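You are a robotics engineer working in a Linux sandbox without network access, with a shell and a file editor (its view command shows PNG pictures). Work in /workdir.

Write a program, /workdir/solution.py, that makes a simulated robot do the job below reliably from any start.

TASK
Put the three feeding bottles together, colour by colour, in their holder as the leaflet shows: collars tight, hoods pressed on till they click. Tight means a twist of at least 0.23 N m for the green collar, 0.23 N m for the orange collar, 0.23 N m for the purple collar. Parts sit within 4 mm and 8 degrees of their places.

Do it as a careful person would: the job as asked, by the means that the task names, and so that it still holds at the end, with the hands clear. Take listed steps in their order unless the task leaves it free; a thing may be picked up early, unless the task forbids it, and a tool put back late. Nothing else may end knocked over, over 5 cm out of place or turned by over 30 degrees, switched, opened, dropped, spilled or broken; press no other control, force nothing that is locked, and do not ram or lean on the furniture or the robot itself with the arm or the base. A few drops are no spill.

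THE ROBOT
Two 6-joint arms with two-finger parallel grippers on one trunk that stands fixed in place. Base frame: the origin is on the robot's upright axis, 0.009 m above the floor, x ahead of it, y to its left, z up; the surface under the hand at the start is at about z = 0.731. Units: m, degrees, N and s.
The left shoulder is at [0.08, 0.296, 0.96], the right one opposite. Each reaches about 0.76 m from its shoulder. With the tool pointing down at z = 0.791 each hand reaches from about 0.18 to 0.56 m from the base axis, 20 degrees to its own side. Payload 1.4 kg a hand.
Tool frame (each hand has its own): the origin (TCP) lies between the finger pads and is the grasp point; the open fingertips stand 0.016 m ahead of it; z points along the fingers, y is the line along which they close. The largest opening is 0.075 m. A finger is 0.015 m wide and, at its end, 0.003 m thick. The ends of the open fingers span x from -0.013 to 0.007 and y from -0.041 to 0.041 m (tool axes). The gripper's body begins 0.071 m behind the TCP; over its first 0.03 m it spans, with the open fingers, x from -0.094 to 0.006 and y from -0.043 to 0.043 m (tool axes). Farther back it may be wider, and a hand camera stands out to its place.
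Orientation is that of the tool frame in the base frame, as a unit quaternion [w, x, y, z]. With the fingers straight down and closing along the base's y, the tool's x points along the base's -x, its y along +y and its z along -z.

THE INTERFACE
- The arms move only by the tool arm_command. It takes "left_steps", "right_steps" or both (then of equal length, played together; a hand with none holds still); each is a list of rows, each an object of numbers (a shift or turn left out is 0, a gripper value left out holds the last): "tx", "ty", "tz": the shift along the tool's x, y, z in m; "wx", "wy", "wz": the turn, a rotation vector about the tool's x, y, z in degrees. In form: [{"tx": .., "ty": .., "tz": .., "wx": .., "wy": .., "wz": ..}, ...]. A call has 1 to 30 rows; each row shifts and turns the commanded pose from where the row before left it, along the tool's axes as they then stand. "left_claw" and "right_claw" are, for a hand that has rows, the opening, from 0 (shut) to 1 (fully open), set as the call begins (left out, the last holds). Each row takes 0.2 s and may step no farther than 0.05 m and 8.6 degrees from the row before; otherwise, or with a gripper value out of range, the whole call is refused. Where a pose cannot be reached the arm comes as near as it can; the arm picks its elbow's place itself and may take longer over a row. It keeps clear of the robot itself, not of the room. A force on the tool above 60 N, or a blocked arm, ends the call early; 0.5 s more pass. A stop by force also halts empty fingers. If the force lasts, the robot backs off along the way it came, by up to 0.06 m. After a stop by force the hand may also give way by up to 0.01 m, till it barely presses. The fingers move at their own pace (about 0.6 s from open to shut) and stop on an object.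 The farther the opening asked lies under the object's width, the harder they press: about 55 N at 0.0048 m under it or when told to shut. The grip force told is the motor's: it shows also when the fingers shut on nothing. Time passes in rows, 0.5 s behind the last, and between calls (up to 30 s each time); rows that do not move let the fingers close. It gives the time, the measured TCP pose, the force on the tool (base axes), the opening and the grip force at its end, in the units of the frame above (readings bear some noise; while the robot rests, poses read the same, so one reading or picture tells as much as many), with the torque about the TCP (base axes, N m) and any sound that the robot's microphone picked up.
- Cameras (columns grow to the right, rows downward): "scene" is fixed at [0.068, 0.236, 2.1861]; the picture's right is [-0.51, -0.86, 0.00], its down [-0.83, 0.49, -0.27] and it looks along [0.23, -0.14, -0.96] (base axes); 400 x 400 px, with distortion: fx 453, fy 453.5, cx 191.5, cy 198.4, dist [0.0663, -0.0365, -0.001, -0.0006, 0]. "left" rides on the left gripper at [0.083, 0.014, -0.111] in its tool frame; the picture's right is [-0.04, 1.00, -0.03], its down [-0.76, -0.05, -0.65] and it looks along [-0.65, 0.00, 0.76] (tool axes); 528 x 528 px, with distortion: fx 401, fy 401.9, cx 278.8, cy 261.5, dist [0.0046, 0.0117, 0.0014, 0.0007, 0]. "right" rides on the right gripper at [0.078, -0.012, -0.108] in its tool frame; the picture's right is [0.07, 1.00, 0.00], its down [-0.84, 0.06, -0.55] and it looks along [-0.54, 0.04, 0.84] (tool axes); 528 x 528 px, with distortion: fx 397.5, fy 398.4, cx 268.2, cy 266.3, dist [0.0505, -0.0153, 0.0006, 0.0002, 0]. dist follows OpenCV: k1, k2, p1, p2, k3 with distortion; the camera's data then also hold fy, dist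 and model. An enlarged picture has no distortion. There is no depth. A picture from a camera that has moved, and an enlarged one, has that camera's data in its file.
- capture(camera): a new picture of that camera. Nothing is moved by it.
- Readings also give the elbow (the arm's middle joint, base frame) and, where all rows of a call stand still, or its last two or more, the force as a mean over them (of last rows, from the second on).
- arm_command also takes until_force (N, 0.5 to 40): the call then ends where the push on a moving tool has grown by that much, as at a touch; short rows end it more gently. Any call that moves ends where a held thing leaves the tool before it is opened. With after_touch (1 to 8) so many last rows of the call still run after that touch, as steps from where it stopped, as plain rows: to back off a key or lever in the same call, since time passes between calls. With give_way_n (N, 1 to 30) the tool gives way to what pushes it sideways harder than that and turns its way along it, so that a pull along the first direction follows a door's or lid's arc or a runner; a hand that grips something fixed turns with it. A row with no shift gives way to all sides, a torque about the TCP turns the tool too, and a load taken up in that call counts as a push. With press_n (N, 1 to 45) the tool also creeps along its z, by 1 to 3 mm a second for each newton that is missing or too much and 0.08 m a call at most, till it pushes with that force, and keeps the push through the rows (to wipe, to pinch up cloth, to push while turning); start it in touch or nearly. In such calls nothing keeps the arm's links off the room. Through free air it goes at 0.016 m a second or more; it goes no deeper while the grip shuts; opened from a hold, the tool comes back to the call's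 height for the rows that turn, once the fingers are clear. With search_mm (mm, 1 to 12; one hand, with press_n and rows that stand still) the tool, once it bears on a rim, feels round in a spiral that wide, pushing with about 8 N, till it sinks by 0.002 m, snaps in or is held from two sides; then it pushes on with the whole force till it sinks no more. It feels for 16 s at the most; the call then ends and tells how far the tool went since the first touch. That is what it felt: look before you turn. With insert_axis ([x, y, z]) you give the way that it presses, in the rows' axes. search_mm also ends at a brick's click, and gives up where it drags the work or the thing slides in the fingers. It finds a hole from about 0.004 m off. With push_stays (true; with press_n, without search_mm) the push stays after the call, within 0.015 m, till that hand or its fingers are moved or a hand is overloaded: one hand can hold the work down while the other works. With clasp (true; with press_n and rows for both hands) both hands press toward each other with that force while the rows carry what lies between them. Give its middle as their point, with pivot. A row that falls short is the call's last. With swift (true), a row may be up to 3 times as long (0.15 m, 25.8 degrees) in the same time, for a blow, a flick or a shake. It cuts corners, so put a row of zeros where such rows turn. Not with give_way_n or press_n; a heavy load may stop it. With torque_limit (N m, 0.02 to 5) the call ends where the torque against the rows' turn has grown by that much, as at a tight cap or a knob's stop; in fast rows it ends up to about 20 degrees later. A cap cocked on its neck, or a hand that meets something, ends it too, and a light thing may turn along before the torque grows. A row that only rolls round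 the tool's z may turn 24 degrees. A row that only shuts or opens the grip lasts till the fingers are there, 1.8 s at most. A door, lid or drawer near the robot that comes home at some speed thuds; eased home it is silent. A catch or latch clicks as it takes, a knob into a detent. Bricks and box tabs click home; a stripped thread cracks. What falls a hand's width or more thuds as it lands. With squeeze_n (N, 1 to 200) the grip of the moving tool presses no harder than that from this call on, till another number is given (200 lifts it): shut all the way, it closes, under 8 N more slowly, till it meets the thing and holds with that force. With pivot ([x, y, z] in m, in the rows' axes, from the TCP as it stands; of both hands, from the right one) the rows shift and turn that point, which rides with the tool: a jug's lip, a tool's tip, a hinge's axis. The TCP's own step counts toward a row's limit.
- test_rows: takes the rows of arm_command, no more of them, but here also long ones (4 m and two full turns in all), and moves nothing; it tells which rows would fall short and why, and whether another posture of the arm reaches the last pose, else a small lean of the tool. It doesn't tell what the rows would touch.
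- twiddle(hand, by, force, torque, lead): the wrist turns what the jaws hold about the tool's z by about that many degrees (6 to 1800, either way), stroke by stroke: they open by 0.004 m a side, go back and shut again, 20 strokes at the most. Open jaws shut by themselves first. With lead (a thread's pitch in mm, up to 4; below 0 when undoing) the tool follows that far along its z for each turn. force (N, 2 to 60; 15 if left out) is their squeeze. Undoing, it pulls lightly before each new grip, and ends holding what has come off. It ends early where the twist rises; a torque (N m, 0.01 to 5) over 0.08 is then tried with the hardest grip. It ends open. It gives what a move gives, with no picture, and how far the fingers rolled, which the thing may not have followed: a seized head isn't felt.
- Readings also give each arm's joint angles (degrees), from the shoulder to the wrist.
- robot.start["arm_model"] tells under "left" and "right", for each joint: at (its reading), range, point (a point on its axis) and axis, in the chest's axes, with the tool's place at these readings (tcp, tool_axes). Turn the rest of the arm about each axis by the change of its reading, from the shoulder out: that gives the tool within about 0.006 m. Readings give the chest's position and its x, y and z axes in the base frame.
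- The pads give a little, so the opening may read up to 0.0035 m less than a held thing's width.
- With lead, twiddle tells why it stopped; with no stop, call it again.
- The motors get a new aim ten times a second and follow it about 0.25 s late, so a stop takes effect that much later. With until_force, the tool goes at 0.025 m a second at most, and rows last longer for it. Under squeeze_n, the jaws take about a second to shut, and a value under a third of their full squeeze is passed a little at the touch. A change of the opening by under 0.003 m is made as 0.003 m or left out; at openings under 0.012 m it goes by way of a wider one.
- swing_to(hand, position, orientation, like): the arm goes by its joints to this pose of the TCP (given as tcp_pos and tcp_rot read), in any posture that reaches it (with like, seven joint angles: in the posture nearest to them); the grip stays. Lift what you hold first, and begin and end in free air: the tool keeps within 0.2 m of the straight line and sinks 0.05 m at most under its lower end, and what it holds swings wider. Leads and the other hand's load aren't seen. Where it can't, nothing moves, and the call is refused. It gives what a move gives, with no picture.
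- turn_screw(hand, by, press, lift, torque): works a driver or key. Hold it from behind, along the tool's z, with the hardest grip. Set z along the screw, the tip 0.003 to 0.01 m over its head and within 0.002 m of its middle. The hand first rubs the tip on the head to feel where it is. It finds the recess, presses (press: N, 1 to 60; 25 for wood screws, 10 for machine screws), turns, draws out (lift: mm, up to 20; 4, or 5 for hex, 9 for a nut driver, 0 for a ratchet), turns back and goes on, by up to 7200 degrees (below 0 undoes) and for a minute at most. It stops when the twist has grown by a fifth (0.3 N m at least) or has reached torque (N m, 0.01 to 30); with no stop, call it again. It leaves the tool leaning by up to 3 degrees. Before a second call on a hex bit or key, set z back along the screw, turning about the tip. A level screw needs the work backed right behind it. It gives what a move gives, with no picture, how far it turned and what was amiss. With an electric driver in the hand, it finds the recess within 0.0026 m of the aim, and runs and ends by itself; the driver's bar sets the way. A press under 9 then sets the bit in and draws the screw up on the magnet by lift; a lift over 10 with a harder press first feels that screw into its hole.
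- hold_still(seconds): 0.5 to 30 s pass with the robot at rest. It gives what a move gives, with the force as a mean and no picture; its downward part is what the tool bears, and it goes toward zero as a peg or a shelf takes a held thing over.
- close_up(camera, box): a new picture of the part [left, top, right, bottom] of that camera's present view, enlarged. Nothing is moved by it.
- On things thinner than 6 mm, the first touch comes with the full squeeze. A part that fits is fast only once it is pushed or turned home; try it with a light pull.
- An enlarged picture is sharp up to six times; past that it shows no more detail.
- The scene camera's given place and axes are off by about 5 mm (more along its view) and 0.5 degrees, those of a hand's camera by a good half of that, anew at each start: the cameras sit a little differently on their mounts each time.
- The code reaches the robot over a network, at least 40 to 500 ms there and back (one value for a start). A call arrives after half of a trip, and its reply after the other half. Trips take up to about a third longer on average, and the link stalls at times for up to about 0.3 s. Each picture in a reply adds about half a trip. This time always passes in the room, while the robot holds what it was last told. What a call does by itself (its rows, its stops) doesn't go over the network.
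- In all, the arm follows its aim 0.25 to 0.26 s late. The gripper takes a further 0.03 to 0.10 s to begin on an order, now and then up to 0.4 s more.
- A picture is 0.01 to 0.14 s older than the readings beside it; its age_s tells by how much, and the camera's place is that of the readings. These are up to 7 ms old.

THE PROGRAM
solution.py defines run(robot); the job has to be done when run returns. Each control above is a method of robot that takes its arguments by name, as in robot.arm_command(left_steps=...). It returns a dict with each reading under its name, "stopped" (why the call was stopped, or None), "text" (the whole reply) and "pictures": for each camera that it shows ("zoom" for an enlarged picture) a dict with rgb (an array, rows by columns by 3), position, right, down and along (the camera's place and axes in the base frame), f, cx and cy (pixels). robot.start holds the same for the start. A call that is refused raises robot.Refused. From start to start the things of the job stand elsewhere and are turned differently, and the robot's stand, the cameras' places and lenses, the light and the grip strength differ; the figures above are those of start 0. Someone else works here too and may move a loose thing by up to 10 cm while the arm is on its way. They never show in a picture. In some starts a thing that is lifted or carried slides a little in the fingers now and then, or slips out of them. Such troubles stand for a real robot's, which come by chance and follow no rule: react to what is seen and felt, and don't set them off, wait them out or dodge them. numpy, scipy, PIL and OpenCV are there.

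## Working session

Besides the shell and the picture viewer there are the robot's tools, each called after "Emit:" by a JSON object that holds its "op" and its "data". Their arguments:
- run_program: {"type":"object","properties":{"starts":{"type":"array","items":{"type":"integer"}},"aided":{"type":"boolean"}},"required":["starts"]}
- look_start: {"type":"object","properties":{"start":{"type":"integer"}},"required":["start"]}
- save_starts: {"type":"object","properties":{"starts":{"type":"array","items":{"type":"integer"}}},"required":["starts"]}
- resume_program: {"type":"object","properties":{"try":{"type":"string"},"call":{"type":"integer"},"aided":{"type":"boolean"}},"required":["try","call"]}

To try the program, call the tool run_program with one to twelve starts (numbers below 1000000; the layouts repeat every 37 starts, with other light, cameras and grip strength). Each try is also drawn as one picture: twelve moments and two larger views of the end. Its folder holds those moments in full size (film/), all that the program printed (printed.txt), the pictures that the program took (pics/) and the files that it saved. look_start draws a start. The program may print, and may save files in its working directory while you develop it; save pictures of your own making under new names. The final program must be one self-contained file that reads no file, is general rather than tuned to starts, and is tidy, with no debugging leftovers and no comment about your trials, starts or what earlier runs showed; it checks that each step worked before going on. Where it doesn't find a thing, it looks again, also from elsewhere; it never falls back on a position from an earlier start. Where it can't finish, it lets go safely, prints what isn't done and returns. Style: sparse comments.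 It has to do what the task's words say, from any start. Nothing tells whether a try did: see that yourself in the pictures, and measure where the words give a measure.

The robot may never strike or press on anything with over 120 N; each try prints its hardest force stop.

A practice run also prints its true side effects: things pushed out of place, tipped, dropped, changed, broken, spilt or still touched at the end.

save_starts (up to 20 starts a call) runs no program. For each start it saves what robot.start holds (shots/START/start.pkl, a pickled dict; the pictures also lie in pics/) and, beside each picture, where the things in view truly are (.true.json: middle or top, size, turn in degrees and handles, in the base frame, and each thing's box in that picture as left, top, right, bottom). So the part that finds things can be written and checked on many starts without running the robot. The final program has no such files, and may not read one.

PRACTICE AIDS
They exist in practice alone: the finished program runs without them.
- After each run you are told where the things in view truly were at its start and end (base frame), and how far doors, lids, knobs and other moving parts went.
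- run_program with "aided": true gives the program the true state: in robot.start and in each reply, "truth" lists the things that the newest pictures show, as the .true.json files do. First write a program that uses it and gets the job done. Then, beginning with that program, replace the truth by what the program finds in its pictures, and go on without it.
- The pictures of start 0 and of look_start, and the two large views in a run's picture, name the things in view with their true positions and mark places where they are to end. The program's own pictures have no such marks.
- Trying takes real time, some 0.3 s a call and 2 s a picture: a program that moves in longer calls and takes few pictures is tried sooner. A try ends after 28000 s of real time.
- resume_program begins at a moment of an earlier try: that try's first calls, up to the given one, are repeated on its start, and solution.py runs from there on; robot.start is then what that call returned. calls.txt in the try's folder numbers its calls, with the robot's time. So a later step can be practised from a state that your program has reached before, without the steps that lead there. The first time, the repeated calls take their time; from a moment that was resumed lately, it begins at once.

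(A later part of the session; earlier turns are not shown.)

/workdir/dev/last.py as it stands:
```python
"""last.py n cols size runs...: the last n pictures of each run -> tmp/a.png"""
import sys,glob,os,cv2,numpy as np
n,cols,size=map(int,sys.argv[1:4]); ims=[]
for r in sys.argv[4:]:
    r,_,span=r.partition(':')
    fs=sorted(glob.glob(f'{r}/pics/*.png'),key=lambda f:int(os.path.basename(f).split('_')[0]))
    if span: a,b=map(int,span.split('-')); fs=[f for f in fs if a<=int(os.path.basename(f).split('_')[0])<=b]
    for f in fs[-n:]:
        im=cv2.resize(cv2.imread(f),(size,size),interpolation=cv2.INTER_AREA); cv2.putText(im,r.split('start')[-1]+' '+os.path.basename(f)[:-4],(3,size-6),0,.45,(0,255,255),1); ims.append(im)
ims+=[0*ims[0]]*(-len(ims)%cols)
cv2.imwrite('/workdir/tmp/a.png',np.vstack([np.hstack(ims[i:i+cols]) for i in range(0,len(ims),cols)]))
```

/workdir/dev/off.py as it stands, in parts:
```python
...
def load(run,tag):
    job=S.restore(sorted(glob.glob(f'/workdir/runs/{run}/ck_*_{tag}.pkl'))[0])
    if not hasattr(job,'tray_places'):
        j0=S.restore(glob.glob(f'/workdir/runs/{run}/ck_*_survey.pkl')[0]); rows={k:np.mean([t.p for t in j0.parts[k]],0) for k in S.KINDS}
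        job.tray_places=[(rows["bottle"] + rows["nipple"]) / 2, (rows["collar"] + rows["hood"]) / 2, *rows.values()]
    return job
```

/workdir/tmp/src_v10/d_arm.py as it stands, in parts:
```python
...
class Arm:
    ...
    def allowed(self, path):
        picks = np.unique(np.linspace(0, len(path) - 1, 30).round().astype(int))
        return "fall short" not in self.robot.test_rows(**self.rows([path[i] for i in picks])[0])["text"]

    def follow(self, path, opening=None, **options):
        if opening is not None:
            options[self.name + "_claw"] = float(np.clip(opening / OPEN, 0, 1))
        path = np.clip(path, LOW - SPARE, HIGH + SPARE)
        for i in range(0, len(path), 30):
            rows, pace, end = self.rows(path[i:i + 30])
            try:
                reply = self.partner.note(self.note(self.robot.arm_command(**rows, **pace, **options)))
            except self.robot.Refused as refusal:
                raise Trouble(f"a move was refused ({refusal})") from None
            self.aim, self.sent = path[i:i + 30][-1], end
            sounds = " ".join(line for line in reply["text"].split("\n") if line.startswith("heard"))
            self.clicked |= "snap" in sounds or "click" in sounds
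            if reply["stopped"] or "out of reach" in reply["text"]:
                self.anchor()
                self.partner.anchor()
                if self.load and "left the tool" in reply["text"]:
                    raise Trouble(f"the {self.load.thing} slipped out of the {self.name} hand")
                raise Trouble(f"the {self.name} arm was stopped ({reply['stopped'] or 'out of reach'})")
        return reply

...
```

```bash
cd /workdir && R=runs/056_start461; python3 dev/last.py 4 4 450 $R:402-404 $R:432-434 $R:468-470 $R:500-502 $R:515-532; awk '$2>900 && $2<1260' $R/calls.txt | tr '\n' ';' | sed 's/arm_command/ac/g; s/ s / /g; s/test_rows/T/g; s/capture/C/g'; echo; grep -c "collar wasn't gripped" runs/0[45]*/printed.txt | grep -v ":0"
```

```text
401 901.7 ac;402 901.8 C;403 902.8 T;404 904.2 ac;405 904.3 C;406 905.8 T;407 907.2 ac;408 907.3 C;409 908.6 T;410 913.3 ac;411 913.4 T;412 917.6 ac;413 920.8 ac;414 920.9 C;415 925.3 ac;416 925.4 C;417 928.6 ac;418 930.2 ac;419 933.4 ac;420 936.2 ac;421 939.0 ac;422 940.3 ac;423 946.1 ac;424 947.1 ac;425 948.3 ac;426 949.5 ac;427 950.7 ac;428 954.4 ac;429 954.5 T;430 958.8 ac;431 959.0 T;432 962.4 ac;433 962.5 C;434 963.5 T;435 964.9 ac;436 965.0 C;437 966.0 T;438 967.5 ac;439 967.5 C;440 969.3 T;441 973.9 ac;442 974.0 T;443 978.2 ac;444 981.4 ac;445 981.5 C;446 985.7 ac;447 985.8 C;448 987.4 ac;449 990.6 ac;450 993.5 ac;451 996.3 ac;452 999.1 ac;453 1000.3 ac;454 1002.0 ac;455 1005.4 ac;456 1005.5 T;457 1009.2 ac;458 1012.4 ac;459 1012.5 C;460 1013.6 T;461 1015.2 ac;462 1015.3 C;463 1016.1 T;464 1017.9 ac;465 1021.5 ac;466 1024.3 ac;467 1027.1 ac;468 1031.3 ac;469 1036.4 ac;470 1039.6 ac;471 1044.0 ac;472 1045.6 ac;473 1048.7 ac;474 1048.8 C;475 1052.9 ac;476 1053.0 C;477 1053.9 T;478 1058.9 ac;479 1059.0 T;480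 1063.0 ac;481 1066.2 ac;482 1066.3 C;483 1073.6 ac;484 1077.8 ac;485 1080.6 ac;486 1083.5 ac;487 1086.3 ac;488 1088.0 ac;489 1092.6 ac;490 1094.0 ac;491 1097.3 ac;492 1098.5 ac;493 1104.3 ac;494 1107.1 ac;495 1108.8 ac;496 1113.5 ac;497 1115.1 ac;498 1118.3 ac;499 1119.5 ac;500 1125.3 ac;501 1128.2 ac;502 1131.0 ac;503 1133.8 ac;504 1136.6 ac;505 1139.4 ac;506 1141.1 ac;507 1146.0 ac;508 1147.4 ac;509 1150.6 ac;510 1151.8 ac;511 1157.7 ac;512 1160.5 ac;513 1163.3 ac;514 1166.1 ac;515 1167.8 ac;516 1172.7 ac;517 1174.1 ac;518 1177.3 ac;519 1178.5 ac;520 1184.3 ac;521 1185.7 ac;522 1190.4 ac;523 1191.8 ac;524 1195.0 ac;525 1196.2 ac;526 1199.0 ac;527 1199.2 C;528 1206.1 ac;529 1206.3 T;530 1208.0 ac;531 1208.1 C;532 1209.2 T;533 1211.0 ac;534 1214.2 ac;535 1214.3 C;536 1219.2 ac;537 1219.3 C;538 1223.1 ac;539 1224.8 ac;540 1228.2 ac;541 1228.3 T;542 1233.0 ac;543 1233.1 C;544 1236.0 ac;545 1238.8 ac;546 1238.9 T;547 1244.7 ac;548 1249.8 ac;549 1252.7 ac;550 1255.5 ac;551 1257.2 ac;552 1258.6 ac;
runs/044_start0/printed.txt:1
runs/044_start1/printed.txt:6
runs/044_start34/printed.txt:1
runs/044_start35/printed.txt:1
runs/048_start181/printed.txt:2
runs/049_start181/printed.txt:7
runs/052_start389/printed.txt:1
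runs/056_start461/printed.txt:3
```

View /workdir/tmp/a.png

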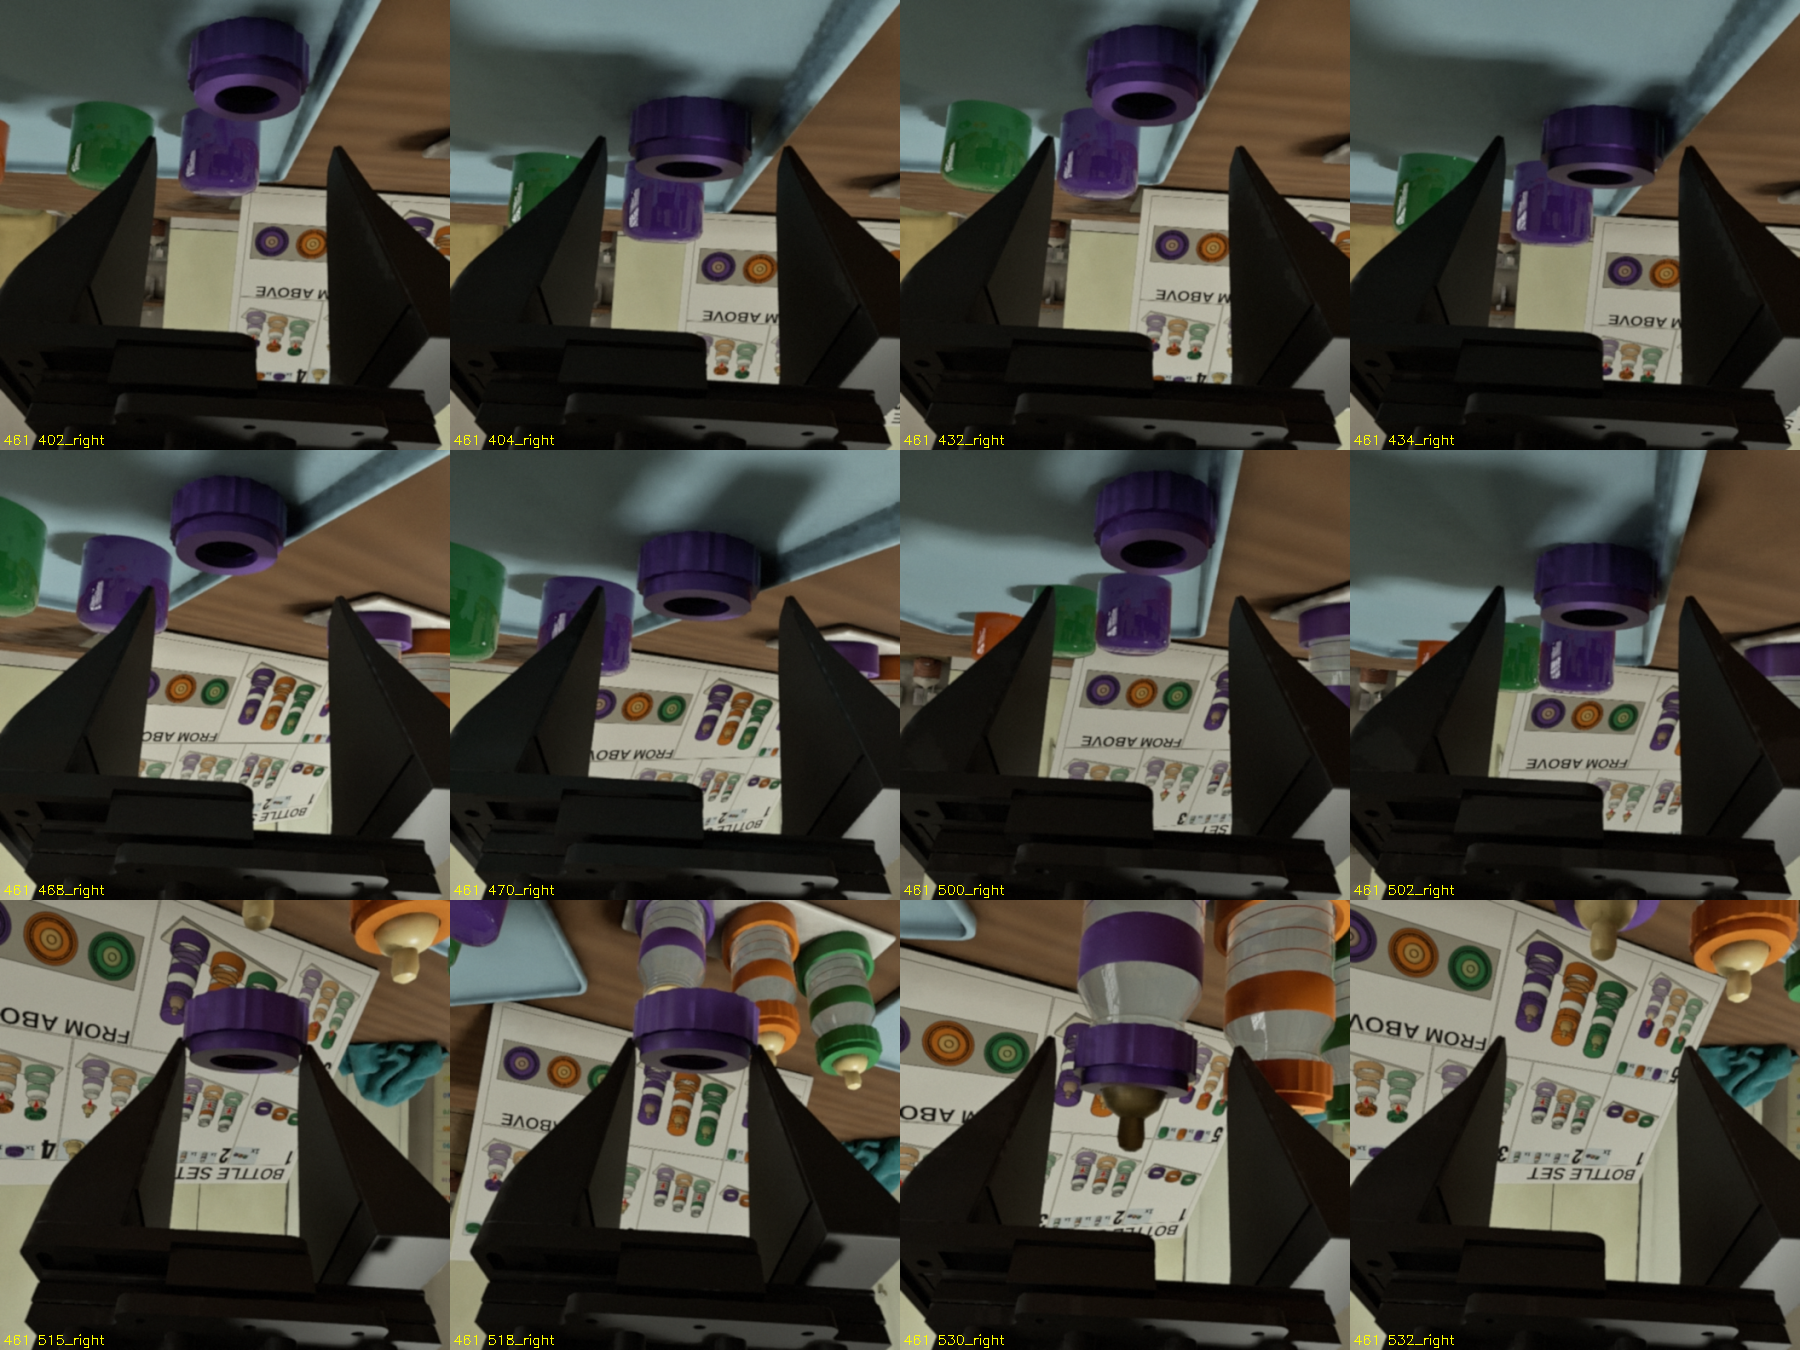

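```bash
cd /workdir && sed -n 82,86p src/b_vision.py; python3 - <<'E'
import glob,json,numpy as np
rows=[]
for s in range(37):
    T={}
    for f in glob.glob(f'shots/{s}/pics/*.true.json'):
        d=json.load(open(f)); d=d if isinstance(d,list) else d.get('things',d)
        for x in d: T[x['name']+str(x['centre'])]=x
    tr=[x for x in T.values() if x['name']=='collar tray']; ho=[x for x in T.values() if 'holder' in x['name']]
    any_tr=[x for x in T.values() if 'tray' in x['name']]
    if not tr: print(s,'no tray',any_tr[0]['size'] if any_tr else '',ho[0]['size'][0]/.232 if ho else ''); continue
    t=tr[0]; a=np.radians(t['yaw']); R=np.array([[np.cos(a),np.sin(a)],[-np.sin(a),np.cos(a)]])
    g=[]
    for x in T.values():
        if x['name'].endswith('collar'):
            p=R@(np.array(x['centre'])-t['centre'])[:2]; g.append((np.array(t['size'][:2])/2-abs(p)-x['size'][0]/2)[0]*1000); c=x
    print(s,t['size'],t['foot_top_z'],'rim over floor %.0f'%((t['foot_top_z'][1]-c['foot_top_z'][0])*1000),'s %.2f'%(c['size'][0]/.0484),'gap to outer side edge',np.sort(g).round()[:2])
E
grep -n "def take" -A32 src/f_job.py; grep -n "def shut" -A10 src/f_job.py
```

```text
    "collar": Shape([(22, 0), (24.2, 0), (24.2, 14.4), (21.5, 14.4), (21.5, 20), (13.3, 20), (13.3, 15), (20, 15),
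                     (20, 0), (22, 0)], creases=(4, 5, 8)),
    "hood": Shape([(0, 0), (24.05, 0), (24.05, 37.7), (23.7, 39.8), (22.8, 41.6), (20.5, 43.1), (10, 44.7), (0, 45.3)]),
    CLOSED: Shape([(0, 0), (23.2, 0), (25, 1.8), (25, 54), (25, 71.9), (25, 73.7), (19.1, 84.2), (19.1, 88), (24.2, 88),
                   (24.2, 102.4), (21.5, 102.4), (21.5, 108), (13, 108), (13, 113), (12.2, 117), (10.5, 120.4),
0 [0.268, 0.33, 0.013] [0.731, 0.744] rim over floor 9 s 0.97 gap to outer side edge [44. 55.]
1 [0.256, 0.334, 0.012] [0.735, 0.747] rim over floor 8 s 1.07 gap to outer side edge [ 4. 46.]
2 [0.289, 0.318, 0.013] [0.737, 0.75] rim over floor 9 s 1.10 gap to outer side edge [26. 52.]
3 [0.273, 0.328, 0.013] [0.748, 0.761] rim over floor 9 s 1.07 gap to outer side edge [24. 33.]
4 [0.267, 0.338, 0.013] [0.734, 0.747] rim over floor 9 s 1.03 gap to outer side edge [20. 22.]
5 [0.263, 0.321, 0.012] [0.737, 0.749] rim over floor 9 s 0.99 gap to outer side edge [11. 47.]
6 [0.276, 0.305, 0.014] [0.739, 0.752] rim over floor 9 s 1.05 gap to outer side edge [11. 52.]
7 [0.253, 0.301, 0.014] [0.749, 0.762] rim over floor 9 s 0.97 gap to outer side edge [35. 53.]
8 [0.292, 0.313, 0.014] [0.739, 0.753] rim over floor 9 s 1.01 gap to outer side edge [24. 35.]
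9 [0.266, 0.306, 0.013] [0.742, 0.755] rim over floor 9 s 0.95 gap to outer side edge [41. 48.]
10 [0.267, 0.322, 0.013] [0.748, 0.761] rim over floor 9 s 1.10 gap to outer side edge [32. 47.]
11 [0.266, 0.33, 0.014] [0.735, 0.749] rim over floor 10 s 0.99 gap to outer side edge [11. 19.]
12 [0.262, 0.31, 0.013] [0.742, 0.754] rim over floor 8 s 1.07 gap to outer side edge [10. 32.]
13 [0.283, 0.336, 0.014] [0.749, 0.763] rim over floor 9 s 1.05 gap to outer side edge [18. 48.]
14 [0.28, 0.298, 0.014] [0.739, 0.753] rim over floor 9 s 1.07 gap to outer side edge [25. 35.]
15 [0.264, 0.315, 0.013] [0.735, 0.748] rim over floor 9 s 0.93 gap to outer side edge [21. 45.]
16 [0.271, 0.342, 0.013] [0.73, 0.743] rim over floor 9 s 1.01 gap to outer side edge [10. 30.]
17 no tray [0.262, 0.302, 0.013] 0.939655172413793
18 [0.274, 0.298, 0.014] [0.737, 0.751] rim over floor 9 s 1.05 gap to outer side edge [50. 52.]
19 [0.264, 0.335, 0.013] [0.73, 0.744] rim over floor 10 s 1.07 gap to outer side edge [37. 38.]
20 [0.276, 0.345, 0.012] [0.736, 0.748] rim over floor 8 s 0.99 gap to outer side edge [34. 36.]
21 [0.285, 0.337, 0.012] [0.739, 0.751] rim over floor 9 s 0.93 gap to outer side edge [24. 35.]
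22 [0.262, 0.312, 0.013] [0.731, 0.744] rim over floor 9 s 0.99 gap to outer side edge [18. 43.]
23 [0.289, 0.336, 0.013] [0.748, 0.761] rim over floor 9 s 0.99 gap to outer side edge [28. 63.]
24 [0.258, 0.309, 0.014] [0.74, 0.754] rim over floor 10 s 0.99 gap to outer side edge [33. 41.]
25 [0.257, 0.303, 0.014] [0.747, 0.761] rim over floor 10 s 0.99 gap to outer side edge [30. 37.]
26 [0.25, 0.342, 0.012] [0.748, 0.761] rim over floor 9 s 1.05 gap to outer side edge [17. 35.]
27 [0.25, 0.296, 0.012] [0.738, 0.75] rim over floor 8 s 0.95 gap to outer side edge [12. 18.]
28 [0.29, 0.329, 0.013] [0.738, 0.751] rim over floor 9 s 1.01 gap to outer side edge [16. 36.]
29 [0.276, 0.313, 0.013] [0.746, 0.759] rim over floor 9 s 1.07 gap to outer side edge [43. 51.]
30 [0.253, 0.313, 0.014] [0.734, 0.748] rim over floor 10 s 0.99 gap to outer side edge [37. 38.]
31 [0.265, 0.341, 0.013] [0.738, 0.751] rim over floor 9 s 0.97 gap to outer side edge [18. 22.]
32 [0.276, 0.315, 0.014] [0.74, 0.754] rim over floor 10 s 1.05 gap to outer side edge [28. 50.]
33 [0.274, 0.332, 0.012] [0.742, 0.755] rim over floor 9 s 0.95 gap to outer side edge [26. 29.]
34 [0.254, 0.332, 0.014] [0.743, 0.757] rim over floor 9 s 0.99 gap to outer side edge [24. 28.]
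35 [0.266, 0.311, 0.012] [0.731, 0.743] rim over floor 8 s 0.97 gap to outer side edge [25. 39.]
36 [0.275, 0.332, 0.014] [0.741, 0.755] rim over floor 9 s 1.07 gap to outer side edge [26. 31.]
117:    def take(self, arm, thing, T):
118-        """Goes down to the tool pose T, follows the thing by one more look, grips it and lifts it."""
119-        was = thing.p
120-        arm.glide(pose(UP * 0.009) @ T, 0.006, opening=self.gape(thing))
121-        if self.look(arm).missed.get(thing, 1) < 0.3 - 0.15 * self.troubles:
122-            self.miss(thing)
123-        log('take', (thing.p - was) * 1000, (arm.tool - T)[:3, 3] * 1000)  #DEV
124-        if flat(thing.p, was) > 0.008:
125-            raise Trouble(f"the {thing} has moved")
126-        T = pose(thing.p - was) @ T
127-        if thing.kind == "collar" and thing.R[2, 2] == 1:
128-            # Nearly shut while still above the tray's rim, the fingers can't catch that as well.
129-            arm.settle(pose(UP * 0.009) @ T, 0.002, 4)
130-            arm.jaws(self.width(thing) + (0.003 if self.troubles else 0.007))
131-        arm.settle(T)
132-        self.world.loosen([thing])
133-        self.shut(arm, thing)
134-        arm.load = Load(thing, centred(inv(arm.tool) @ thing.T))
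135-        self.snap(arm); keep(self, arm, thing, arm.load.T)  #DEV
136-        self.world.remove(thing)
137-        for stack in self.stacks:
138-            if thing in stack:
139-                stack.remove(thing)
140-        self.rise(arm, 0.045)
141-
142-    def pick(self, arm, thing, held):
143-        height = (thing.shape.height - HOW[thing.kind].height) * self.world.scale + 0.025
144-        R = self.hover(arm, thing, held, thing.p, height)
145-        self.look(arm)
146-        if not self.sight(arm, next((s for s in self.stacks if thing in s), [thing])):
147-            self.miss(thing)
148-        self.take(arm, thing, pose(thing.p, R) @ inv(held))
149-
108:    def shut(self, arm, thing):
109-        least, most = {"nipple": (-0.012, -0.0005), "collar": (-0.004, 0.002)}.get(thing.kind, (-0.004, 0.004))
110-        for _ in range(2):
111-            arm.jaws(0, HOW[thing.kind].squeeze)
112-            st(arm, f'shut {self.width(thing):.4f}')  #DEV
113-            if least < arm.opening - self.width(thing) < most:
114-                return
115-        raise Trouble(f"the {thing} wasn't gripped right")
116-
117-    def take(self, arm, thing, T):
118-        """Goes down to the tool pose T, follows the thing by one more look, grips it and lifts it."""
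```

```bash
cd /workdir && cmp solution.py tmp/final_v4.py && echo same && wc -l solution.py src/*.py && python3 dev/last.py 3 6 300 runs/056_start{446,449,452,455,458,464,467,470,473,476,479}
```

```text
same
  1999 solution.py
   128 src/a_geometry.py
   327 src/b_vision.py
   338 src/c_world.py
   217 src/d_arm.py
   350 src/e_look.py
   687 src/f_job.py
  4046 total
```

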